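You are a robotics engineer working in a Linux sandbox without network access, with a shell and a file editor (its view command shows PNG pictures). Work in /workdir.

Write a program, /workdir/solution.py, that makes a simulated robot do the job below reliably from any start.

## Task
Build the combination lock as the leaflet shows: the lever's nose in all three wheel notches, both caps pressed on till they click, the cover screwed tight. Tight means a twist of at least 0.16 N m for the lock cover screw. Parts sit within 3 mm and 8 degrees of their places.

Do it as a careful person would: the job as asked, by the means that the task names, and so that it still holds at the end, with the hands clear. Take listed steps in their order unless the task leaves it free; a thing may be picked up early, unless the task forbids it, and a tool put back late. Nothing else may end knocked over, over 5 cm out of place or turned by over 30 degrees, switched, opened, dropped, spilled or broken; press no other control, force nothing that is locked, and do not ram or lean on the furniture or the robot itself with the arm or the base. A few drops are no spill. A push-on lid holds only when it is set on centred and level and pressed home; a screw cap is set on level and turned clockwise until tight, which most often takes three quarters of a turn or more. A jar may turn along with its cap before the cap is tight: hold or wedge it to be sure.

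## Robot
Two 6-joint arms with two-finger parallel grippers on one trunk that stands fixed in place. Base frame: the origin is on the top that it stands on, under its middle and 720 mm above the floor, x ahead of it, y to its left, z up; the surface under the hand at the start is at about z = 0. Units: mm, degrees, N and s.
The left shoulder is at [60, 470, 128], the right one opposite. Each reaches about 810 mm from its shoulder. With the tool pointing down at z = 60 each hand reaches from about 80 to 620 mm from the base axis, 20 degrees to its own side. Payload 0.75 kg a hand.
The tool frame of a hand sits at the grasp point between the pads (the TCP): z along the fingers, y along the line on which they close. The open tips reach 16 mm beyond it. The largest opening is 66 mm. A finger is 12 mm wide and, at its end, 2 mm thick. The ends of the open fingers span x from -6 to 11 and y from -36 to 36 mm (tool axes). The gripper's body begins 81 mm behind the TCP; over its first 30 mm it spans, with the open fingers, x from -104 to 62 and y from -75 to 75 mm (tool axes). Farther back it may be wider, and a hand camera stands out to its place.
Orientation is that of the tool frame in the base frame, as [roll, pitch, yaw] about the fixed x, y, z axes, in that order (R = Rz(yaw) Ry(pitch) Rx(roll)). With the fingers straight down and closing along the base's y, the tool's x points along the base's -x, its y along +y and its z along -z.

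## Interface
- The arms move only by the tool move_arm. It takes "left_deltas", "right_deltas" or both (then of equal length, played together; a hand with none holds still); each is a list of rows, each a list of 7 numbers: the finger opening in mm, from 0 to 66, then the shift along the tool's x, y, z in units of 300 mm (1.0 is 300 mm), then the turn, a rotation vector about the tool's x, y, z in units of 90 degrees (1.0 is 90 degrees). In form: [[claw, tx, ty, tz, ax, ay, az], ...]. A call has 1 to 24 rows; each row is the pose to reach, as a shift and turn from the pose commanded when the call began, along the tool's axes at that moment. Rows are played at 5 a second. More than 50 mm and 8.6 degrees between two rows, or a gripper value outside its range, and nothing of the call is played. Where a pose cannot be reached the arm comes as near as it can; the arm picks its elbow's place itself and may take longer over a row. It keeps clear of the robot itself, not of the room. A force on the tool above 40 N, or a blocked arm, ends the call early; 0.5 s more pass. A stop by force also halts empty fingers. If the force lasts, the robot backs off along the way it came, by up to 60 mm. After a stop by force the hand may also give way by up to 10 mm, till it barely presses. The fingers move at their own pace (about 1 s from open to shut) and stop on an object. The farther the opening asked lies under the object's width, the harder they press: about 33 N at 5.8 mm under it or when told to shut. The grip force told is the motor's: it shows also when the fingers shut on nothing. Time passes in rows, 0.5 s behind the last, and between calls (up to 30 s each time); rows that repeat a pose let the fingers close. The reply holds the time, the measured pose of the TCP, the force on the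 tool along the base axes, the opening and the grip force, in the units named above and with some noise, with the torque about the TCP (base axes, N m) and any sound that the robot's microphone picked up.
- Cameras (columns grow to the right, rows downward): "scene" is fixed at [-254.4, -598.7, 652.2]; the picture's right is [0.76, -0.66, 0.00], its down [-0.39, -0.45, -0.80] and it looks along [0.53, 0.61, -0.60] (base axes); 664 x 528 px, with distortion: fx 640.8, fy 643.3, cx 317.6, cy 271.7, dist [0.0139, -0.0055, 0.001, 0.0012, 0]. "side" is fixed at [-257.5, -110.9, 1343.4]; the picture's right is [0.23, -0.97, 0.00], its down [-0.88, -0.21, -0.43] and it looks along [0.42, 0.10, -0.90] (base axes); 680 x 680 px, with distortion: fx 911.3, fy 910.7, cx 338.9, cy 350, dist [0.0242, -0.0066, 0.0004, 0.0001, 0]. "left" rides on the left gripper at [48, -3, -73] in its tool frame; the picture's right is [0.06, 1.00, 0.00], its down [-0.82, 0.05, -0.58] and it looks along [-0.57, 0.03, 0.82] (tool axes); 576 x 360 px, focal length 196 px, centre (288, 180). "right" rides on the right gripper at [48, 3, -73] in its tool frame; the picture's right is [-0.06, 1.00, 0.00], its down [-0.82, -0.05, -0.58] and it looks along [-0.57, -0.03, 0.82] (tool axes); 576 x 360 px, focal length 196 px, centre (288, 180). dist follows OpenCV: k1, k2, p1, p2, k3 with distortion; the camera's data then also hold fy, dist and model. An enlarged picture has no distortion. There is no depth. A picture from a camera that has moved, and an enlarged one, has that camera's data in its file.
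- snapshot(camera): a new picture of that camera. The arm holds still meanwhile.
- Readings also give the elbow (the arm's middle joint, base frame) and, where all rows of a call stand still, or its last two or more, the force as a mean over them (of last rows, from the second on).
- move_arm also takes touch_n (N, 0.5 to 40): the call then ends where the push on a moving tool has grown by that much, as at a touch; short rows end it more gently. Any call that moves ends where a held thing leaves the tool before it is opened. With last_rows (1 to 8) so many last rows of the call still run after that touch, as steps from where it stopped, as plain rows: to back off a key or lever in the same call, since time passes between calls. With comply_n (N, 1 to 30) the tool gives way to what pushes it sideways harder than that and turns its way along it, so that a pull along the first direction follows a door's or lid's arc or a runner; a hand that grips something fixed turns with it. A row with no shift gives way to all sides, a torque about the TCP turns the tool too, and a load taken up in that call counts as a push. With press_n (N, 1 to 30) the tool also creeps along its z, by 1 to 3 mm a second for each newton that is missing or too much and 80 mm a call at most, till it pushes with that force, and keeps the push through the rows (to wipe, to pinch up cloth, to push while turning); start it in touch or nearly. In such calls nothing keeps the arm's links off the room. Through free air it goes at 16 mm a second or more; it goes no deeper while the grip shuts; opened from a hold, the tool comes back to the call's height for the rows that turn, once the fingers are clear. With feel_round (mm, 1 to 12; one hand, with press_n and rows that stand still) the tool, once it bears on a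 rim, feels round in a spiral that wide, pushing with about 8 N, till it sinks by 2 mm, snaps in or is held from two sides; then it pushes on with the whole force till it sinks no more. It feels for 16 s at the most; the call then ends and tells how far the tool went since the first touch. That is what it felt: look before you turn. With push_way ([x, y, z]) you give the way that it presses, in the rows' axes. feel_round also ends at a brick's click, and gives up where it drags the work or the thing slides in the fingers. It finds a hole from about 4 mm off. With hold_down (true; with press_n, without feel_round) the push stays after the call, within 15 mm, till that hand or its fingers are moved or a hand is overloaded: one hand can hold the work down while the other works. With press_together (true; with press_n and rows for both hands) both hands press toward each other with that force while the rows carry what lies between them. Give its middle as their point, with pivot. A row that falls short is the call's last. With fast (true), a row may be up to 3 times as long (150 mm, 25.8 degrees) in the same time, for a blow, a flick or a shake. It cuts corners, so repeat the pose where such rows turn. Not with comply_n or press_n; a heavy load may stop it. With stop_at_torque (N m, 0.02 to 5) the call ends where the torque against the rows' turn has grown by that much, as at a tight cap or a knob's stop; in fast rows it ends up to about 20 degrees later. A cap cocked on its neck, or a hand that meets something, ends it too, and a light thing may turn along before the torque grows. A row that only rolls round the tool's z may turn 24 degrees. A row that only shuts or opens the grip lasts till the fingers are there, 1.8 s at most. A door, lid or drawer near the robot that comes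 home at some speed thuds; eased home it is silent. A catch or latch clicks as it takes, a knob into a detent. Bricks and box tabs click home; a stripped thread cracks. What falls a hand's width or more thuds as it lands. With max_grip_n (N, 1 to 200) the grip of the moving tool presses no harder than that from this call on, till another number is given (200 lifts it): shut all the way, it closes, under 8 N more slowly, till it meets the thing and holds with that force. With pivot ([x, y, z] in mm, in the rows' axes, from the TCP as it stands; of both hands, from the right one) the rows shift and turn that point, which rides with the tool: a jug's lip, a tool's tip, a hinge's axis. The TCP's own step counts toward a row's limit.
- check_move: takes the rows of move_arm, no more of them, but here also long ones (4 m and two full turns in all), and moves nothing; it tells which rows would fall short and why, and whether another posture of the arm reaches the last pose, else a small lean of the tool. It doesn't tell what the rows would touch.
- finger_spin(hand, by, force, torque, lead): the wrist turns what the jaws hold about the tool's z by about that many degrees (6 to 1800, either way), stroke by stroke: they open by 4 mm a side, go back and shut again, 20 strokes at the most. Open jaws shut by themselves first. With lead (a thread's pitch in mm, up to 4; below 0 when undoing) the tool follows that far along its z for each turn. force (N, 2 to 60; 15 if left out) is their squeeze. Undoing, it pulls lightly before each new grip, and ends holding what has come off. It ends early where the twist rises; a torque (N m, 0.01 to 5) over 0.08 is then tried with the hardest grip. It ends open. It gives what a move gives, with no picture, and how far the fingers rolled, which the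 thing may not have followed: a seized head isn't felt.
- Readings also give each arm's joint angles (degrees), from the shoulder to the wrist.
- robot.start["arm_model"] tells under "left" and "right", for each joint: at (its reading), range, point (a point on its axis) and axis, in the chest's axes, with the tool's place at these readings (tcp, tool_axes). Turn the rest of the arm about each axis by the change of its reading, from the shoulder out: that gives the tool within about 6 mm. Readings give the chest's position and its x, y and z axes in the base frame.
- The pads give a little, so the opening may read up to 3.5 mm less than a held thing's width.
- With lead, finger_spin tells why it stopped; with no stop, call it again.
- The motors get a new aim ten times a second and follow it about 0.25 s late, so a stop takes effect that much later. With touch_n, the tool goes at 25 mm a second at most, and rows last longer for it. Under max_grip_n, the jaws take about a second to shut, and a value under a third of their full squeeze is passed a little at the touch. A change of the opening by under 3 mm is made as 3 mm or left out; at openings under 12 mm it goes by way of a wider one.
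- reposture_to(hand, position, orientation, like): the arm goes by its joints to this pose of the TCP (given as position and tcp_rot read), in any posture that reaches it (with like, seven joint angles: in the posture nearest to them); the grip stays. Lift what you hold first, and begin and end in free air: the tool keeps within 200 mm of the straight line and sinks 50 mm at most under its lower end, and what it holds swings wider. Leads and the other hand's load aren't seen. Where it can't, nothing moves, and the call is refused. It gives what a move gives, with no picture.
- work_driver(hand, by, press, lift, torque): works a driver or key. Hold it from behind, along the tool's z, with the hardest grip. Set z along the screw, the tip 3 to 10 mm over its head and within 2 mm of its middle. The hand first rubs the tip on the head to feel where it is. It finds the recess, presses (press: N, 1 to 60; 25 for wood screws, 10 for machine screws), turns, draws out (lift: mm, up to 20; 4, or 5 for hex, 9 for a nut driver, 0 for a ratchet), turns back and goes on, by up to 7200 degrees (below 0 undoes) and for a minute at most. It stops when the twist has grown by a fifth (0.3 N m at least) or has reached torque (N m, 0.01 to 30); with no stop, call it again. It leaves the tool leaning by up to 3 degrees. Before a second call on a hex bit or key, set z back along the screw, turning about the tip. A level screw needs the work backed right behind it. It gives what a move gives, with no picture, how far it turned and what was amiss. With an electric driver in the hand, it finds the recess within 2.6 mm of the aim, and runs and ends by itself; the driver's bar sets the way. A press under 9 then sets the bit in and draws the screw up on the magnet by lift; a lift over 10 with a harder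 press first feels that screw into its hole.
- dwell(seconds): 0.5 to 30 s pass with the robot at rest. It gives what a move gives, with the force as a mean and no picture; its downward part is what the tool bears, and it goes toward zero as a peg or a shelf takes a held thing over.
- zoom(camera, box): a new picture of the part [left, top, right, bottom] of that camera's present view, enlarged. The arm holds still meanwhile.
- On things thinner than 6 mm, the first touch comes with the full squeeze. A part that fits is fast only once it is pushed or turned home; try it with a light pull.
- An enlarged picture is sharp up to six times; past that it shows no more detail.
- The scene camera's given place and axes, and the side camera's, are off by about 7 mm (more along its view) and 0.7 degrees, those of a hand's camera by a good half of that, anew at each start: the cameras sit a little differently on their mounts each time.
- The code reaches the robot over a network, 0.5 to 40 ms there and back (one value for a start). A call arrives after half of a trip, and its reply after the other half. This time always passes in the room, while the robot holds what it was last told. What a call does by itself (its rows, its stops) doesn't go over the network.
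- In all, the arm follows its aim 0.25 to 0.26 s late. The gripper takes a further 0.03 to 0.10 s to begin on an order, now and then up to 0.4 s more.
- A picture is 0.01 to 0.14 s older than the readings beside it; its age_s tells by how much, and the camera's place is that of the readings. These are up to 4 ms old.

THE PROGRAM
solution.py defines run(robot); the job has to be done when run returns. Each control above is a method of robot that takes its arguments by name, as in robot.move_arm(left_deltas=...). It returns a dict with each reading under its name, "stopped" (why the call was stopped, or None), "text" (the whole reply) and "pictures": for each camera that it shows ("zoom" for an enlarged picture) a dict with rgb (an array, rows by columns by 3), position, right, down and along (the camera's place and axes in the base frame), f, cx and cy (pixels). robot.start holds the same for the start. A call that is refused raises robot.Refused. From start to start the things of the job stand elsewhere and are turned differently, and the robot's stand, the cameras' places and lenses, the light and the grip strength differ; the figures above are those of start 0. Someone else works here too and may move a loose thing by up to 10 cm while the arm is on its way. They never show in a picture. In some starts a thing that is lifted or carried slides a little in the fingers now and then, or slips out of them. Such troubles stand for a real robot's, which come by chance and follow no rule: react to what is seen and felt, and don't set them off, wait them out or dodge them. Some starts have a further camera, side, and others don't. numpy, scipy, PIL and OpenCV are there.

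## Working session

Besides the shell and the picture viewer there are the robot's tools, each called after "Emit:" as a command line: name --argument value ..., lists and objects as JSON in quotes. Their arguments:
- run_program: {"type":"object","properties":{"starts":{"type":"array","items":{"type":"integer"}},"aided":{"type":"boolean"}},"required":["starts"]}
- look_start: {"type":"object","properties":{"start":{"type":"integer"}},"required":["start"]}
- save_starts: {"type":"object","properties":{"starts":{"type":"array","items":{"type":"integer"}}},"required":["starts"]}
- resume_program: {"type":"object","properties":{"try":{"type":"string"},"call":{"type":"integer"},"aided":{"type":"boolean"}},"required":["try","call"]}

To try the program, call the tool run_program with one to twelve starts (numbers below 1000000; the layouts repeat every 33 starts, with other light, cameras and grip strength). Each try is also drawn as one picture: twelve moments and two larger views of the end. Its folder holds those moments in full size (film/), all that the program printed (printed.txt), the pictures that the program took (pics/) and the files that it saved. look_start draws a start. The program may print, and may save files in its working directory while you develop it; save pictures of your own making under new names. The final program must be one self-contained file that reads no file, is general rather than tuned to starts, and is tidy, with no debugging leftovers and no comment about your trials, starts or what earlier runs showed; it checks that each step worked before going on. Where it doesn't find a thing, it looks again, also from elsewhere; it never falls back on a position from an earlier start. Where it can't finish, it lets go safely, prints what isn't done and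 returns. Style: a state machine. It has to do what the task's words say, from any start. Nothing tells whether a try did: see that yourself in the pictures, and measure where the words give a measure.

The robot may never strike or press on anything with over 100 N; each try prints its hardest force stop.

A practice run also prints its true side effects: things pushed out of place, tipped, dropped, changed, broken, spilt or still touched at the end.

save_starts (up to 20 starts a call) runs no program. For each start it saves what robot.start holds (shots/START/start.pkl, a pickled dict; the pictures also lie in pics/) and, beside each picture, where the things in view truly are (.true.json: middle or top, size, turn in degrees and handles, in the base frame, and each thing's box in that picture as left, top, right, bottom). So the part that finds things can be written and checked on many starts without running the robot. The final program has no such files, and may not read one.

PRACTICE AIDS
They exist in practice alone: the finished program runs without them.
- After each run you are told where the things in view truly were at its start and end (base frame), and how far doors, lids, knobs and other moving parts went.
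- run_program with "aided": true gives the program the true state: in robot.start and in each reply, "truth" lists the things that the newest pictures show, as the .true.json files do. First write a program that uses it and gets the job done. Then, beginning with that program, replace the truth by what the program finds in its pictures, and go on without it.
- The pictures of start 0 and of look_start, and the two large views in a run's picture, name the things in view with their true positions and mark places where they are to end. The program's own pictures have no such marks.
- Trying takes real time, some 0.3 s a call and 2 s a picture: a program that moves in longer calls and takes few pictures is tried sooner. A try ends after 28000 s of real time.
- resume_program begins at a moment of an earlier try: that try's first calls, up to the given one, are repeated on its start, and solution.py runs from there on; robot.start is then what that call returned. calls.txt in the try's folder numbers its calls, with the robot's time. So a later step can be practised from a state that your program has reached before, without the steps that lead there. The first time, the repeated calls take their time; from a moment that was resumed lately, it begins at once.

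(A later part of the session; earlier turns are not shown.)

```bash
cd /workdir && grep -v "land\| fit \|RSS" runs/030_start5/notes.txt | cut -c1-170 | head -70
```

```text
[0] == inspect screw 2 call 721 t 1352.2 real 1614 cpu 2
[2] SEATED screw 2 [-0.09  0.24  0.   -0.04 -0.03 -0.  ] [0.28, 0.23, 0.25]
[2] TROUBLE inspect Trouble('the screw 2 is not in the lock')
[2] == look_closer screw 2 call 723 t 1352.2 real 1616 cpu 2
[10] CLOSER screw 2 [308. 104.] 3 0.72 [307.5  108.21  89.09 -29.95  34.33 101.37]
[10]     hue screw 2 [ 0.08 -0.09] 0.72
[10] == plan screw 2 call 731 t 1374.1 real 1641 cpu 9
[10] PLAN screw 2 left 14.9 [91.92 93.32  6.95] tilts [16, 21] [ 60.  28.  76.  -9.  89. 153.] [ 77.   9. 126.  27.  32. 116.] pt [ 4.73  0.   13.16]
[10] == approach screw 2 call 731 t 1374.1 real 1649 cpu 17
[15] AT screw 2 0.68 137
[15] == grasp screw 2 call 736 t 1401.7 real 1670 cpu 17
[17]   grip 9.8 32.9 miss [-0.37 -0.    0.52]
[18] == set_down screw 2 call 739 t 1407.2 real 1679 cpu 17
[24] DOWN screw 2 0.51
[24] == choose screw 2 call 745 t 1417.1 real 1691 cpu 17
[24] == plan screw 2 call 745 t 1417.1 real 1691 cpu 17
[24] PLAN screw 2 left 10.8 final tilts [46, 30] [  68.   10.  139.   94.   33. -134.] [42. 26. 84. 28. 81. 65.] pt [ 4.75  0.   13.6 ]
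[24] == approach screw 2 call 745 t 1417.1 real 1698 cpu 24
[28] AT screw 2 0.6 145
[28] == grasp screw 2 call 749 t 1434.7 real 1709 cpu 24
[32]   grip 9.8 33.1 miss [ 1.71 -0.   -0.65]
[33] == align screw 2 call 754 t 1444.5 real 1716 cpu 24
[38]   HELD [-1.11 -0.    0.08  0.    0.32  0.04] [0.71]
[38] == enter screw 2 call 759 t 1453.7 real 1726 cpu 25
[41]   push 7.0 0 [-0.23 -0.81  1.2 ] [0.2, 0.9, 5.5] 9.8
[41] == push_in screw 2 call 762 t 1459.1 real 1733 cpu 25
[42]   push 4 0 [-0.21 -0.83  4.1 ] [3.3, -3.2, 11.1] 9.8
[43]   push 1 0 [-0.3  -0.83  7.1 ] [1.3, 1.3, 13.2] 9.8
[46] == run_down screw 2 call 767 t 1465.4 real 1748 cpu 25
[50] SEATED screw 2 [-0.96  0.51  5.48 -0.69 -0.87 -0.  ] [0.42, 0.73, 0.73]
[55]   stroke 9.4 [-0.09, 0.06, 0.25] [-1.1  -0.71  0.78]
[59]   stroke 9.8 [-0.06, 0.08, 0.2] [-1.3  -0.61  0.88]
[63]   stroke 9.8 [0.0, 0.03, 0.19] [-0.76 -0.85  0.9 ]
[67]   stroke 9.8 [-0.12, -0.03, 0.21] [-1.22 -0.66  0.73]
[71]   stroke 9.8 [0.1, 0.04, 0.18] [ 0.19 -1.31  0.93]
[75]   stroke 9.8 [-0.22, -0.01, 0.18] [-2.2  -0.38  0.99]
[79]   stroke 9.4 [-0.04, -0.06, 0.18] [ 2.31 -2.34  0.9 ]
[83]   stroke 9.8 [0.06, 0.06, 0.23] [ 0.55 -1.31  0.84]
[87] == inspect screw 2 call 808 t 1560.6 real 2178 cpu 25
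[89] SEATED screw 2 [-0.47  0.48  0.45 -0.32 -0.22 -0.01] [0.48, 0.47, 0.23]
[89] TURN [-0.32 -0.22 -0.01] height 0.4 False
[89] == choose screw 2 call 810 t 1560.6 real 2179 cpu 26
[89] == plan screwdriver call 810 t 1560.6 real 2179 cpu 26
[89] PLAN screwdriver right 11.3 final tilts [17, 44] [ 33.  29.  91.  17.  51. 116.] [ 53.   9.  93.  35.  46. 126.] pt [-105.17    0.    -20.3 ]
[90] == approach screwdriver call 811 t 1566.3 real 2187 cpu 26
[94] AT screwdriver 0.55 238
[94] == grasp screwdriver call 815 t 1574.5 real 2199 cpu 26
[96]   grip 25.7 33.3 miss [0.4  0.   0.19]
[97] == hand_over screwdriver call 818 t 1580.6 real 2210 cpu 26
[100]   driver in hand [ 1.12 -0.78 -1.17 -0.28 -1.17 -0.09] 0.63
[103]   in giver [-3.5  -1.93 -0.06 -1.38  2.73  0.  ] 0.49
[110] == aim_driver screwdriver call 831 t 1606.8 real 2272 cpu 27
[114]   driver in hand [-1.09  3.53  0.13  1.22  0.73  0.  ] 0.44
[114]   tip in hand [-3.53  1.09 -0.13] head 0.76 [-0.71  0.15 -0.01]
[114] == tighten screwdriver call 835 t 1613.8 real 2288 cpu 27
[114]   lean 0.0
[116]   on [-0.86 -0.95  1.9 ] [5.2, -15.9, 6.9]
[117]   in [-0.83 -0.65  2.1 ] [1.8, -5.7, 11.0]
[120] TIGHTEN False [ 7.38 -0.1  -1.84] turned -270.00810862985054 None
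[121] == aim_driver screwdriver call 842 t 1641.5 real 2413 cpu 27
[127]   driver in hand [-2.93  1.36  9.3  -1.26  0.65 -0.03] 0.42
[127]   tip in hand [-4.69  3.9  -9.49] head 0.75 [-0.31  0.04 -0.02]
[127] == tighten screwdriver call 848 t 1654.9 real 2449 cpu 27
[127]   lean 0.0
[132]   on [ 0.36 -0.1   6.25] [5.3, -12.1, 9.9]
[133]   in [0.24 0.05 6.54] [0.7, -2.1, 12.9]
[136] TIGHTEN False [ 3.46 -5.49  5.77] turned -272.2696454943999 None
[137] == aim_driver screwdriver call 858 t 1683.2 real 2564 cpu 27
[143]   driver in hand [-1.89  5.31 -0.76  1.93  0.74  0.04] 0.35
[143]   tip in hand [-10.     5.82  -8.77] head 0.71 [ 0.06 -0.03 -0.02]
```

```bash
cd /workdir && grep -n "RESUME" dev/h.py | head; ls runs | tail -15; wc -l src/*
```

```text
41:        if RESUME:
42:            job, name, n = load_job(RESUME); _OFF[0] = n; job.link.robot = Logged(robot)
50:RESUME, FIRST = '029_start5/state_721.pkl', None
028_start22
028_start3
028_start8
028_start9
029_start10
029_start11
029_start16
029_start19
029_start3
029_start4
029_start5
029_start6
029_start7
029_start9
030_start5
    26 src/00_head.py
    67 src/10_geometry.py
   200 src/20_arm.py
   178 src/30_camera.py
   240 src/40_shape.py
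   191 src/50_parts.py
   243 src/60_space.py
   405 src/70_bench.py
   230 src/75_handling.py
   453 src/80_job.py
  2233 total
```

```bash
cd /workdir && grep -nE "TROUBLE|>> |TIGHTEN|DRIVER|== " runs/030_start5/notes.txt | tail -80 | cut -c1-220
```

```text
198:[180] TIGHTEN False [-1.05 -1.78 -0.94] turned -272.6071992433871 None
199:[181] == aim_driver screwdriver call 902 t 1783.8 real 2792 cpu 29
201:[187]   fit 66 DRIVER [-1.84 -1.35  0.6   1.68  0.08 -0.  ] score 0.38 n 277
202:[187]   fit 67 DRIVER [-1.21 -1.75  0.12  1.47 -0.36  0.  ] score 0.36 n 288
203:[187]   fit 68 DRIVER [ 0.02 -1.31 -0.34  1.43  0.09 -0.  ] score 0.39 n 264
204:[187]   fit 69 DRIVER [ 0.9  -1.13  2.23  1.36  0.34 -0.01] score 0.42 n 244
205:[187]   fit 70 DRIVER [ 1.64 -0.9   2.69  1.35  0.82 -0.01] score 0.39 n 237
206:[187]   fit 71 DRIVER [ 0.23  0.02  0.18 -0.02  0.28 -0.  ] score 0.42 n 245
210:[187] == tighten screwdriver call 908 t 1797.8 real 2816 cpu 30
218:[196] TIGHTEN False [ 6.85 -5.44  7.14] turned -272.18875686802835 None
219:[197] == aim_driver screwdriver call 918 t 1826.4 real 2911 cpu 30
221:[203]   fit 73 DRIVER [-0.63  0.34  0.92 -0.72  0.01  0.01] score 0.40 n 241
222:[203]   fit 74 DRIVER [-2.33  0.46  1.28 -0.63 -0.15  0.  ] score 0.37 n 269
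223:[203]   fit 75 DRIVER [ 0.02  0.37  4.84 -0.7   0.03  0.01] score 0.38 n 239
224:[203]   fit 76 DRIVER [ 1.07  0.37  3.72 -0.71  0.66  0.01] score 0.35 n 230
225:[203]   fit 77 DRIVER [ 2.09  0.32  2.79 -0.71  1.2   0.01] score 0.32 n 221
226:[203]   fit 78 DRIVER [-0.12  0.02  0.4  -0.   -0.04  0.  ] score 0.39 n 249
230:[203] == tighten screwdriver call 924 t 1839.9 real 2930 cpu 30
235:[209] TIGHTEN False [ 7.27 -8.34  5.68] turned -272.57023831408833 None
236:[210] == aim_driver screwdriver call 931 t 1862.5 real 2994 cpu 30
238:[216]   fit 80 DRIVER [-0.41  0.16  0.23 -0.17 -0.81  0.  ] score 0.44 n 252
239:[216]   fit 81 DRIVER [-2.06  0.22  0.1  -0.06 -0.95  0.  ] score 0.41 n 274
240:[216]   fit 82 DRIVER [ 0.28  0.28  3.99 -0.2  -0.76  0.  ] score 0.45 n 239
241:[216]   fit 83 DRIVER [ 2.17  0.59  2.53 -0.06 -0.55  0.  ] score 0.40 n 234
242:[216]   fit 84 DRIVER [ 1.3   0.3   3.62 -0.18 -0.55  0.  ] score 0.38 n 220
243:[216]   fit 85 DRIVER [ 0.04  0.03 -0.16 -0.03  0.01 -0.  ] score 0.44 n 251
247:[216] == tighten screwdriver call 937 t 1875.8 real 3013 cpu 31
255:[225] TIGHTEN False [ 2.84 -9.2   5.79] turned -272.32097973132966 None
256:[226] == aim_driver screwdriver call 947 t 1904.4 real 3093 cpu 31
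258:[232]   fit 87 DRIVER [-0.69 -0.05  1.04  0.03 -0.57  0.  ] score 0.37 n 258
259:[232]   fit 88 DRIVER [-2.11 -0.12 -0.12  0.21 -0.63  0.  ] score 0.38 n 273
260:[232]   fit 89 DRIVER [ 0.36  0.14  3.52  0.01 -0.52  0.  ] score 0.39 n 236
261:[232]   fit 90 DRIVER [ 2.61  0.54  1.37  0.25 -0.45  0.  ] score 0.39 n 231
262:[232]   fit 91 DRIVER [ 2.2   0.21  2.81 -0.1   0.74 -0.  ] score 0.36 n 223
263:[232]   fit 92 DRIVER [-0.03  0.03  0.11 -0.01  0.   -0.  ] score 0.37 n 258
267:[232] == tighten screwdriver call 953 t 1918.0 real 3116 cpu 32
275:[239]   >> move_arm stopped in row 6 (left hand): the torque grew by the amount asked; the commanded pose is now the measured one
276:[239] TIGHTEN True [ 2.05 -2.19  5.67] turned -10.62584748880117 stopped in row 6 (left hand): the torque grew by the amount asked; the commanded pose is now the measured one
277:[240] == aim_driver screwdriver call 961 t 1932.6 real 3160 cpu 32
279:[245]   fit 94 DRIVER [-1.    0.31  1.01 -0.29 -0.58 -0.  ] score 0.39 n 265
280:[245]   fit 95 DRIVER [-2.22  0.33 -1.02 -0.1  -0.57  0.  ] score 0.40 n 273
281:[245]   fit 96 DRIVER [-0.25  0.43  4.   -0.32 -0.45 -0.  ] score 0.40 n 243
282:[245]   fit 97 DRIVER [ 1.17  0.53  2.75 -0.4   0.06 -0.  ] score 0.38 n 232
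283:[245]   fit 98 DRIVER [ 1.98  0.53  3.22 -0.48  0.58 -0.  ] score 0.36 n 224
284:[245]   fit 99 DRIVER [ 0.03  0.05  0.04 -0.04  0.01 -0.  ] score 0.38 n 264
288:[245] == tighten screwdriver call 966 t 1937.0 real 3169 cpu 32
296:[254] TIGHTEN False [ 2.02 -8.43  3.44] turned -272.4104717427597 None
297:[255] == aim_driver screwdriver call 976 t 1965.2 real 3264 cpu 32
299:[261]   fit 101 DRIVER [-1.13  0.09  3.41  0.12 -0.2   0.  ] score 0.38 n 273
300:[261]   fit 102 DRIVER [-1.52  0.03 -1.77  0.22  0.04  0.  ] score 0.39 n 279
301:[261]   fit 103 DRIVER [ 0.51  0.12  3.1   0.02 -0.06  0.  ] score 0.39 n 249
302:[261]   fit 104 DRIVER [ 3.16  0.56 -0.25  0.26  0.01  0.  ] score 0.37 n 236
303:[261]   fit 105 DRIVER [ 4.    0.63 -0.35  0.23  0.58 -0.  ] score 0.34 n 229
304:[261]   fit 106 DRIVER [-0.03  0.02  0.09 -0.02 -0.01 -0.  ] score 0.39 n 273
308:[261] == tighten screwdriver call 982 t 1978.6 real 3286 cpu 33
314:[266]   >> move_arm stopped in row 4 (left hand): the torque grew by the amount asked; the commanded pose is now the measured one
315:[266] TIGHTEN True [-0.75 -2.41  0.84] turned -0.6220048229394024 stopped in row 4 (left hand): the torque grew by the amount asked; the commanded pose is now the measured one
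316:[267] == aim_driver screwdriver call 988 t 1988.4 real 3308 cpu 33
318:[272]   fit 108 DRIVER [ 0.1   0.53 -0.38 -0.57 -0.27 -0.01] score 0.46 n 269
319:[272]   fit 109 DRIVER [-0.8   0.51 -0.92 -0.59 -0.83 -0.01] score 0.44 n 273
320:[272]   fit 110 DRIVER [ 0.8   0.56  2.47 -0.58  0.04 -0.01] score 0.45 n 264
321:[272]   fit 111 DRIVER [ 1.4   0.63  5.78 -0.58  0.18 -0.01] score 0.43 n 249
322:[272]   fit 112 DRIVER [ 2.44  0.53  4.37 -0.57  0.8  -0.01] score 0.38 n 232
323:[272]   fit 113 DRIVER [-0.21  0.   -0.11 -0.   -0.25  0.  ] score 0.47 n 267
327:[272] == tighten screwdriver call 993 t 1993.3 real 3317 cpu 33
332:[276]   >> move_arm stopped in row 5 (left hand): the torque grew by the amount asked; the commanded pose is now the measured one
333:[276] TIGHTEN True [-1.77 -0.43  1.11] turned -11.630200900075778 stopped in row 5 (left hand): the torque grew by the amount asked; the commanded pose is now the measured one
334:[277] == hand_back screwdriver call 998 t 2002.7 real 3344 cpu 33
336:[282]   fit 115 DRIVER [ 0.3  -0.47 -0.61  0.52 -0.29  0.01] score 0.65 n 199
337:[282]   fit 116 DRIVER [ 0.17  0.61 -1.68 -0.35 -0.2  -0.  ] score 0.50 n 201
338:[282]   fit 117 DRIVER [ 0.18 -0.25  5.01  0.52 -0.34  0.01] score 0.64 n 199
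339:[282]   fit 118 DRIVER [ 1.49 -0.13  6.34  0.51  0.13  0.01] score 0.61 n 183
340:[282]   fit 119 DRIVER [ 0.52 -0.06  3.63  0.58 -0.93  0.01] score 0.48 n 167
341:[282]   fit 120 DRIVER [ 0.   -0.01 -0.02  0.   -0.01  0.  ] score 0.65 n 199
344:[285]   fit 121 DRIVER [-0.31  0.57 -0.1  -0.29  0.14 -0.  ] score 0.57 n 165
346:[292] == set_down screwdriver call 1013 t 2037.1 real 3395 cpu 34
349:[299]   fit 122 DRIVER [ 0.16 -1.2   0.11  0.01 -0.   -2.32] score 0.59 n 233
350:[299]   fit 123 DRIVER [ 0.85 -1.29 -0.04  0.   -0.   -0.11] score 0.28 n 233
352:[299] == choose screwdriver call 1020 t 2047.7 real 3409 cpu 35
354:[299] == finish screwdriver call 1020 t 2047.7 real 3409 cpu 35
```

```bash
cd /workdir && sed -i "s/^RESUME, FIRST = .*/RESUME = FIRST = None/" dev/h.py && sed -n 150,335p runs/030_start5/notes.txt | grep -v "fit " | cut -c1-240
```

```text
[143] == tighten screwdriver call 864 t 1696.7 real 2580 cpu 28
[143]   lean 0.0
[144]   land [0.26 0.48 0.89] [ 0.01 -0.22  0.22 -0.14 -0.13 -0.02]
[145]   land [0.77 0.66 0.88] [-0.16 -0.2   0.19  0.14 -0.11  0.2 ]
[146]   land [0.17 0.28 0.89] [ 0.03 -0.14  0.08 -0.15 -0.06  0.09]
[147]   on [0.24 0.19 5.65] [2.7, -12.3, 10.5]
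[148]   in [0.33 0.03 6.03] [1.9, -6.3, 18.3]
[149]   >> move_arm stopped in row 3 (left hand): the torque grew by the amount asked; the commanded pose is now the measured one
[149] TIGHTEN True [-2.85 -3.06  5.19] turned 0.04695241480931145 stopped in row 3 (left hand): the torque grew by the amount asked; the commanded pose is now the measured one
[150] == aim_driver screwdriver call 871 t 1708.9 real 2605 cpu 28
[153]   land [-1.05 -0.87 -1.75] [ 0.04  0.4  -0.37  0.26  0.27  0.18]
[155]   driver in hand [ 1.04 -0.91  4.37 -0.45 -0.46 -0.01] 0.42
[155]   tip in hand [ -8.95   4.62 -13.07] head 0.75 [-0.05 -0.01 -0.02]
[155] == tighten screwdriver call 876 t 1713.1 real 2612 cpu 29
[155]   lean 0.0
[156]   land [1.37 0.86 3.79] [-0.07 -0.45  0.06 -0.28 -0.15  0.06]
[157]   land [0.83 0.87 3.46] [-0.1   0.09 -0.84 -0.05  0.68 -0.17]
[158]   land [-0.14  0.87  3.56] [ 0.   -0.4   0.01 -0.05  0.05  0.09]
[159]   land [1.64 0.94 3.16] [-0.19 -0.64  0.52 -0.05 -0.52 -0.05]
[160]   on [ 1.41 -0.98  8.21] [3.2, -8.5, 14.2]
[161]   in [ 0.32 -2.96  8.4 ] [0.6, -4.4, 22.6]
[164] TIGHTEN False [ 2.45 -4.32  5.8 ] turned -272.1941714974341 None
[165] == aim_driver screwdriver call 886 t 1742.4 real 2685 cpu 29
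[169]   land [-0.55  1.19 -1.22] [ 0.01 -0.42  0.98  0.01 -0.37  0.44]
[171]   driver in hand [-0.46 -3.68 -2.5  -1.77  0.17 -0.05] 0.43
[171]   tip in hand [ -5.34   5.15 -10.5 ] head 0.71 [ 0.05 -0.01 -0.01]
[171] == tighten screwdriver call 892 t 1755.8 real 2701 cpu 29
[171]   lean 0.0
[172]   land [ 2.03 -0.07  2.28] [-0.16  0.35 -1.09 -0.13  0.51  0.04]
[173]   land [-1.   -0.67 -0.8 ] [ 0.02 -0.11  0.35  0.29 -0.31 -0.11]
[174]   land [-0.4  -0.27 -1.87] [ 0.02 -0.02  0.4   0.08 -0.25 -0.29]
[175]   land [ 0.22 -0.38 -1.85] [-0.06  0.08  0.22  0.14 -0.2   0.04]
[176]   on [ 0.01 -0.32  3.2 ] [5.1, -12.6, 7.3]
[177]   in [ 0.12 -0.2   3.09] [2.5, -7.8, 16.8]
[180] TIGHTEN False [-1.05 -1.78 -0.94] turned -272.6071992433871 None
[181] == aim_driver screwdriver call 902 t 1783.8 real 2792 cpu 29
[185]   land [ 1.31 -2.14 -5.81] [-0.09  1.68 -1.92  0.08  1.03 -0.17]
[187]   driver in hand [ 3.55 -2.21  9.66 -0.62 -1.34 -0.02] 0.42
[187]   tip in hand [ -3.18   1.29 -20.05] head 0.77 [ 0.34 -0.17 -0.02]
[187] == tighten screwdriver call 908 t 1797.8 real 2816 cpu 30
[187]   lean 0.0
[188]   land [-0.2  -0.16  3.48] [ 0.02 -0.84  0.81  0.03 -0.85  0.39]
[189]   land [0.32 2.03 3.46] [-0.12 -0.89  0.9   0.04 -0.39 -0.17]
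[190]   land [ 0.19 -0.13  3.32] [ 0.06  0.37 -1.33 -0.21  0.84  0.  ]
[191]   land [1.81 1.13 3.42] [-0.19 -0.25 -0.23 -0.12  0.14 -0.05]
[192]   on [ 1.85 -0.21  8.38] [3.6, -9.4, 13.5]
[193]   in [ 1.57 -0.46  8.62] [0.3, 0.3, 19.4]
[196] TIGHTEN False [ 6.85 -5.44  7.14] turned -272.18875686802835 None
[197] == aim_driver screwdriver call 918 t 1826.4 real 2911 cpu 30
[201]   land [ 0.76  1.14 -3.27] [-0.09 -0.47  1.51 -0.09 -0.8   0.16]
[203]   driver in hand [-1.62  0.82 -1.3   0.03  0.72  0.01] 0.4
[203]   tip in hand [ -3.98   2.92 -18.75] head 0.75 [-0.27  0.13 -0.02]
[203] == tighten screwdriver call 924 t 1839.9 real 2930 cpu 30
[203]   lean 0.0
[204]   land [0.46 0.47 0.55] [-0.12  0.43 -0.89  0.15  0.77 -0.01]
[205]   on [-0.08  0.31  5.6 ] [4.0, -11.6, 8.8]
[206]   in [-0.41  0.08  5.4 ] [0.5, -0.8, 14.0]
[209] TIGHTEN False [ 7.27 -8.34  5.68] turned -272.57023831408833 None
[210] == aim_driver screwdriver call 931 t 1862.5 real 2994 cpu 30
[214]   land [ 1.09 -0.82 -4.53] [-0.14  0.64 -0.27  0.15  0.1   0.22]
[216]   driver in hand [-0.54  1.79 -0.06  0.8   0.2   0.02] 0.44
[216]   tip in hand [ -5.76   3.47 -18.67] head 0.76 [ 0.02  0.05 -0.02]
[216] == tighten screwdriver call 937 t 1875.8 real 3013 cpu 31
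[216]   lean 0.0
[217]   land [-0.23  0.83  2.64] [ 0.16 -0.04 -0.45 -0.44  0.49  0.03]
[218]   land [-0.01 -0.08  4.52] [-0.01 -0.01 -0.88  0.06  0.48 -0.2 ]
[219]   land [1.1  1.56 0.49] [-0.21 -0.34  0.51  0.1  -0.14 -0.08]
[220]   land [0.45 1.48 0.37] [-0.   -0.65  1.09 -0.26 -0.58  0.15]
[221]   on [0.97 1.28 5.47] [3.9, -10.3, 11.9]
[222]   in [0.89 1.45 5.6 ] [1.4, -2.4, 19.1]
[225] TIGHTEN False [ 2.84 -9.2   5.79] turned -272.32097973132966 None
[226] == aim_driver screwdriver call 947 t 1904.4 real 3093 cpu 31
[230]   land [-0.18  0.12 -0.52] [-0.09 -0.37  0.76  0.28 -0.54  0.3 ]
[232]   driver in hand [ 0.09  1.72 -1.14  0.57 -0.02  0.01] 0.37
[232]   tip in hand [ -7.49   3.41 -17.52] head 0.75 [ 0.14 -0.14 -0.02]
[232] == tighten screwdriver call 953 t 1918.0 real 3116 cpu 32
[232]   lean 0.0
[233]   land [0.98 0.9  3.37] [-0.06  0.41 -1.42 -0.19  1.14 -0.34]
[234]   land [0.96 0.29 2.93] [ 0.02 -0.34  0.04 -0.34 -0.2   0.22]
[235]   land [1.88 0.06 0.35] [-0.11  0.04 -0.14 -0.24 -0.07  0.03]
[236]   land [ 1.76 -0.02  2.73] [-0.16  0.41 -1.28 -0.05  0.74 -0.15]
[237]   on [ 2.   -0.21  7.63] [3.3, -7.4, 12.2]
[238]   in [1.77 0.2  7.69] [1.3, -1.4, 22.9]
[239]   >> move_arm stopped in row 6 (left hand): the torque grew by the amount asked; the commanded pose is now the measured one
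[239] TIGHTEN True [ 2.05 -2.19  5.67] turned -10.62584748880117 stopped in row 6 (left hand): the torque grew by the amount asked; the commanded pose is now the measured one
[240] == aim_driver screwdriver call 961 t 1932.6 real 3160 cpu 32
[243]   land [ 0.41 -0.29 -1.84] [-0.04  0.11  0.16  0.02 -0.16  0.17]
[245]   driver in hand [-0.93  1.97 -1.06  0.57  0.34  0.01] 0.39
[245]   tip in hand [ -9.46   4.36 -16.5 ] head 0.75 [-0.09  0.2  -0.01]
[245] == tighten screwdriver call 966 t 1937.0 real 3169 cpu 32
[245]   lean 0.0
[246]   land [-1.49  0.36  2.37] [ 0.11 -0.41  0.26  0.08 -0.09  0.13]
[247]   land [1.64 1.12 2.22] [-0.19 -0.27  0.04 -0.07 -0.01  0.08]
[248]   land [0.78 0.65 2.15] [ 0.    0.09 -0.58 -0.29  0.48  0.05]
[249]   land [ 1.12  2.31 -1.27] [-0.11 -0.1   0.42 -0.25  0.21 -0.1 ]
[250]   on [1.46 3.58 3.25] [3.8, -8.7, 9.7]
[251]   in [1.47 3.54 3.36] [-3.5, 12.4, 9.6]
[254] TIGHTEN False [ 2.02 -8.43  3.44] turned -272.4104717427597 None
[255] == aim_driver screwdriver call 976 t 1965.2 real 3264 cpu 32
[259]   land [ 1.31 -1.63 -2.6 ] [-0.09  1.24 -1.71  0.05  0.95  0.09]
[261]   driver in hand [ 0.16  1.48 -3.52  0.22 -0.1   0.01] 0.38
[261]   tip in hand [-11.01   4.31 -13.  ] head 0.76 [-0.18  0.01 -0.02]
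[261] == tighten screwdriver call 982 t 1978.6 real 3286 cpu 33
[261]   lean 0.0
[262]   land [-0.58 -0.29 -1.06] [ 0.05 -0.4   0.94  0.07 -0.74  0.16]
[263]   land [ 0.2   0.22 -0.63] [ 0.03  0.06  0.02 -0.15  0.05 -0.1 ]
[264]   on [ 0.58 -0.43  3.81] [4.7, -15.2, 6.4]
[265]   in [ 0.64 -0.43  3.89] [1.5, -6.3, 14.6]
[266]   >> move_arm stopped in row 4 (left hand): the torque grew by the amount asked; the commanded pose is now the measured one
[266] TIGHTEN True [-0.75 -2.41  0.84] turned -0.6220048229394024 stopped in row 4 (left hand): the torque grew by the amount asked; the commanded pose is now the measured one
[267] == aim_driver screwdriver call 988 t 1988.4 real 3308 cpu 33
[270]   land [-1.28  0.24 -2.36] [ 0.24 -0.11  0.62 -0.28 -0.33  0.5 ]
[272]   driver in hand [-1.56  1.04  0.48  0.52  0.58  0.01] 0.46
[272]   tip in hand [-12.03   5.85 -13.55] head 0.74 [-1.64  0.34 -0.02]
[272] == tighten screwdriver call 993 t 1993.3 real 3317 cpu 33
[272]   lean 0.0
[273]   land [-0.24 -0.25 -0.82] [-0.05  0.27 -0.26  0.21  0.33 -0.25]
[274]   on [-1.68 -0.61  0.92] [4.4, -8.8, 5.1]
[275]   in [-1.79 -0.72  1.25] [1.0, -2.6, 16.7]
[276]   >> move_arm stopped in row 5 (left hand): the torque grew by the amount asked; the commanded pose is now the measured one
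[276] TIGHTEN True [-1.77 -0.43  1.11] turned -11.630200900075778 stopped in row 5 (left hand): the torque grew by the amount asked; the commanded pose is now the measured one
[277] == hand_back screwdriver call 998 t 2002.7 real 3344 cpu 33
[281]   land [0.81 1.42 0.61] [-0.13 -0.22  0.06 -0.49 -0.03  0.33]
```

```bash
cd /workdir && cat src/75_handling.py
```

```text
# ---------------------------------------------------------------- motions and sightings that the states share

LOW_WAYS, HIGH_WAYS = (0, 70, 110, 150, 190, 230, 270, 310), (130, 190, 230, 70, 0)
WIGGLES = [(3, 0, 0), (-3, 0, 0), (0, 1.5, 0), (0, -1.5, 0), (0, 0, 1.5), (0, 0, -1.5),
           (6, 0, 0), (-6, 0, 0), (0, 0, 0)]
STAR = np.vstack([np.eye(3), -np.eye(3)])


def look(arm, shape, pose, margin):
    """A picture that is enlarged round a thing."""
    return take_view(arm, (apply(pose, shape.corners)[:, None] + margin * STAR).reshape(-1, 3))


def likeliest(fits):
    """The first of some fits, unless another is clearly better."""
    return max(fits, key=lambda found: found.score + 0.03 * (found is fits[0]))


class Handling:
    """The arms, the bench and the part in hand."""

    def __init__(self, robot):
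        self.link = Link(robot)
        self.arms = Arm(self.link, 'left'), Arm(self.link, 'right')
        self.bench = Bench()
        self.space = self.bench.space()
        self.part = self.move = None
        self.gripped = self.held = None     # the part's pose on the tool, as taken and as last seen
        self.seat = None                    # its place in the lock, turned the way it is held
        self.nudge = np.zeros(2)

    @property
    def arm(self):
        return self.move.arm

    @property
    def lock(self):
        return self.bench.lock.pose

    @property
    def others(self):
        return self.bench.others(self.part)

    def partner(self, arm):
        return self.arms[arm is self.arms[0]]

    def travel(self, arm, T, load=None):
        """Take the hand, and the points of what it holds, to a pose by a clear way."""
        if not arm.in_step:
            arm.regain_step()
        if load is None:
            path = self.space.route(arm, T, hand_points(arm.opening), HIGH_WAYS)
        else:
            path = self.space.route(arm, T, np.vstack([hand_points(self.move.width), load]), LOW_WAYS)
        arm.trim = np.zeros(6)
        if not arm.follow((path[:1], 25), (path[1:-1], 40), (path[-1:], 18)):
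            raise Trouble('the arm was stopped on its way')

    def park(self, arm):
        if norm(arm.pose[:3, 3] - parking(arm)[:3, 3]) > 30:
            self.travel(arm, parking(arm))

    def hover(self, arm, T, opening):
        arm.opening = opening
        self.travel(arm, shift(z=14) @ T)
        arm.land(T, 1.0, tries=1)

    def rise(self, arm, height):
        T = arm.forward(arm.aim)
        if not arm.go(arm.forward(raised(arm, T, T[Z, 3] + height)), 12):
            raise Trouble('the arm was stopped while rising')

    def holding(self):
        return self.held is not None and self.arm.read('grip_width') > 2

    def check_hold(self):
        if not self.holding():
            raise Trouble(f'the {self.part.name} is not in the fingers')

    def carry(self, goal):
        self.travel(self.arm, goal @ inv(self.held), apply(self.held, self.part.shape.skin))
        self.check_hold()

    def let_go(self):
        self.held = None
        self.arm.grip(jaw_opening(self.move.width))
        self.rise(self.arm, HOVER)

    def feel_down(self):
        """Lower what is held until it rests on something."""
        arm = self.arm
        lowest = apply(arm.pose @ self.held, self.part.shape.corners)[:, Z].min()
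        for _ in range(int(lowest / 5) + 1):
            if not arm.go(shift(z=-5) @ arm.forward(arm.aim), 5) or (arm.pose - arm.forward(arm.aim))[Z, 3] > 5:
                break

    def stations(self):
        return self.space.stations(self.part.kind, placed([self.bench.tray]))

    def least_lift(self, T, most):
        """How little above a pose the fingers have room to open."""
        lifts = np.arange(0, most + 0.1, 0.5)
        free = np.isfinite(self.space.crowding(shift(z=lifts - 0.8) @ T, hand_points(jaw_opening(self.move.width))))
        return lifts[free.argmax()] if free.any() else most

    def sight_lock(self, *views):
        """Correct the lock's place by a picture from where the hand is."""
        lid = next((part for part in self.bench.parts if part.kind is cover and part.fitted), None)
        shape, place, lift = (COVER, lid.seat, 0.05) if lid else (BASE, np.eye(4), 2)
        views = [look(self.arm, shape, self.lock @ place, 0), *views]
        others = self.others + placed([self.part])
        found = likeliest([fit(shape, self.lock @ place, views, (reach, reach, lift, 0.002, 0.002, 0.6), reach,
                               others=others, slack=0.05) for reach in (2, 6)])
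        if found.seen > 100:
            if found.score < 0.3:
                raise Trouble('the lock is not where it was')
            self.bench.place_lock(found.pose @ inv(place))

    def sight_held(self):
        """Measure how the part sits in the fingers, where it may have slid down, and where the lock is."""
        part = self.part
        part.pose = self.arm.pose @ self.held
        view = look(self.arm, part.shape, part.pose, 10)
        view.gap = self.move.width + 2
        if part.kind is not cover:
            self.sight_lock(view)
        fits = [fit(part.shape, shift(z=-slid) @ view.tool @ self.gripped, [view], (1.0, 0.15, 0.6, 0.3, 1.5, 1.5), 1.5,
                    axes=view.tool) for slid in ((0,) if part.kind is screw else (0, 3, 6))]
        found = likeliest(fits)
        if found.score < 0.4:
            found = likeliest([found, fit(part.shape, found.pose, [view], (2, 1.5, 0.6, 1, 3, 4), 3, axes=view.tool)])
        note('  HELD', pose_step(inv(view.tool) @ found.pose @ inv(self.gripped)), [round(f.score, 2) for f in fits]) #dev
        if found.score < 0.25:
            raise Trouble(f'the {part.name} sits askew in the fingers')
        self.held = inv(view.tool) @ found.pose

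    def sight_seated(self):
        """The pose of the part where it was let go in the lock, and its height over the seat."""
        part = self.part
        part.pose = self.lock @ self.seat
        view = look(self.arm, part.shape, part.pose, 10)
        if part.kind is not cover:
            self.sight_lock(view)
        seat = self.lock @ self.seat
        fits = [fit(part.shape, shift(z=high) @ seat, [view], (0.4, 0.4, 2, 1.5, 1.5, 4), 2.0, others=self.others)
                for high in (0, 4, 8)]
        found = likeliest(fits)
        note('SEATED', part.name, pose_step(inv(seat) @ found.pose), [round(f.score, 2) for f in fits]) #dev
        if found.score < 0.3:
            raise Trouble(f'the {part.name} is not in the lock')
        part.pose = found.pose
        return view, part.middle[Z] - apply(seat, part.shape.middle)[Z]

    def home(self, height=0.0):
        """The tool's pose with the held part over its seat."""
        return shift(*self.nudge, height) @ self.lock @ self.seat @ inv(self.held)

    def height(self):
        """How far the held part is above its seat."""
        return (self.arm.pose @ self.held - self.lock @ self.seat)[Z, 3]

    def lower(self, height, beyond=0.0):
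        """Lower the held part, aiming up to `beyond` deeper if it lags; tells whether it went along."""
        for deeper in np.arange(0, beyond + 1, 4):
            moved = self.arm.go(self.home(height - deeper), 3)
            note('  push', round(height, 1), int(deeper), self.arm.pose[:3, 3] - self.home(height)[:3, 3], self.arm.read('wrist_force'), self.arm.read('grip_width')) #dev
            self.check_hold()
            if not moved or self.height() < height + 3:
                return moved
        return False

    def wiggle(self, beyond):
        """Turn and shift the part a little while it is pushed down; tells whether it came free."""
        axis, stuck = self.lock @ self.seat, self.height()
        for turn, x, y in WIGGLES:
            self.arm.go(axis @ shift(x, y) @ rot(Z, turn) @ inv(axis) @ self.home(stuck - 3 - beyond), 2)
            note('  wiggle', turn, x, y, round(self.height() - stuck, 1), self.arm.read('wrist_force')) #dev
            if self.height() < stuck - 2.5:
                return True
        return False

    def sight_driver(self, *views):
        """Measure how the screwdriver sits in the fingers; it may have slid along its axis or sagged."""
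        views = [look(self.arm, DRIVER, self.arm.pose @ self.held, 10), *views]
        for view in views:
            view.gap = self.move.width + 2
        tool = views[0].tool
        pose = tool @ self.held
        found = likeliest([fit(DRIVER, pose @ shift(z=slid), views, (3, 1, 3, 1.5, 3, 1), 4, axes=tool, slack=0.05)
                           for slid in (0, -6, 6, 12, 18)])
        self.part.pose = fit(DRIVER, found.pose, views, (2, 1, 2, 1.5, 2, 1), 1, axes=tool, slack=0.05).pose
        note('  driver in hand', pose_step(inv(pose) @ self.part.pose), round(found.score, 2)) #dev
        self.held = inv(tool) @ self.part.pose

    def take_over(self, move, back):
        """Let the other hand take the screwdriver, coming at it along its fingers from `back` away."""
        giver, taker = self.arm, move.arm
        self.sight_driver()
        self.space = self.bench.space()
        self.hover(taker, self.part.pose @ move.grip @ shift(z=-back), jaw_opening(move.width) + 4)
        pose = giver.pose @ self.held
        fingers = finger_shape(round(giver.read('grip_width'), 1)), giver.pose
        found = fit(DRIVER, pose, [look(taker, DRIVER, pose, 10)], (2, 2, 1, 1.5, 1.5, 0.01), 4, axes=pose, others=[fingers])
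        note('  in giver', pose_step(inv(pose) @ found.pose), round(found.score, 2)) #dev
        grasp = found.pose @ move.grip
        reached = taker.go(grasp @ shift(z=-back), 8) and taker.go(grasp @ shift(z=-25), 8)
        taker.learn_trim(1.0)
        if not (reached and taker.go(grasp, 5) and 17 < taker.grip(0) < 36):
            taker.grip(jaw_opening(move.width) + 4)
            taker.go(grasp @ shift(z=-back), 8)
            raise Trouble('the second hand did not get hold of the screwdriver')
        giver.grip(jaw_opening(self.move.width) + 4)
        self.move, self.held, self.gripped = move, inv(move.grip), inv(move.grip)
        giver.go(giver.forward(giver.aim) @ shift(z=-100), 12)
        self.park(giver)
        self.space = self.bench.space(self.part)
        self.check_hold()

    def driving_pose(self, head):
        """The screwdriver's pose on a screw head, as upright as the arm can hold it, the wrist wound back."""
        arm = self.arm
        for lean in np.arange(0, 15, 1.0):
            poses = shift(*head) @ rot(Z, heading(head - arm.shoulder)) @ rot(Y, -lean) @ rot(Z, np.arange(0, 360, 10))
            wound = abs(np.nan_to_num(arm.inverse(poses @ inv(self.held))[:, 5], nan=999) + 140 * arm.sign)
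            pose = poses[wound.argmin()]
            if np.isfinite(self.space.posture_cost(arm, shift(z=np.array([0, 24])) @ pose @ inv(self.held))).all():
                return pose
        raise Trouble('a screw is out of reach for the screwdriver')
```

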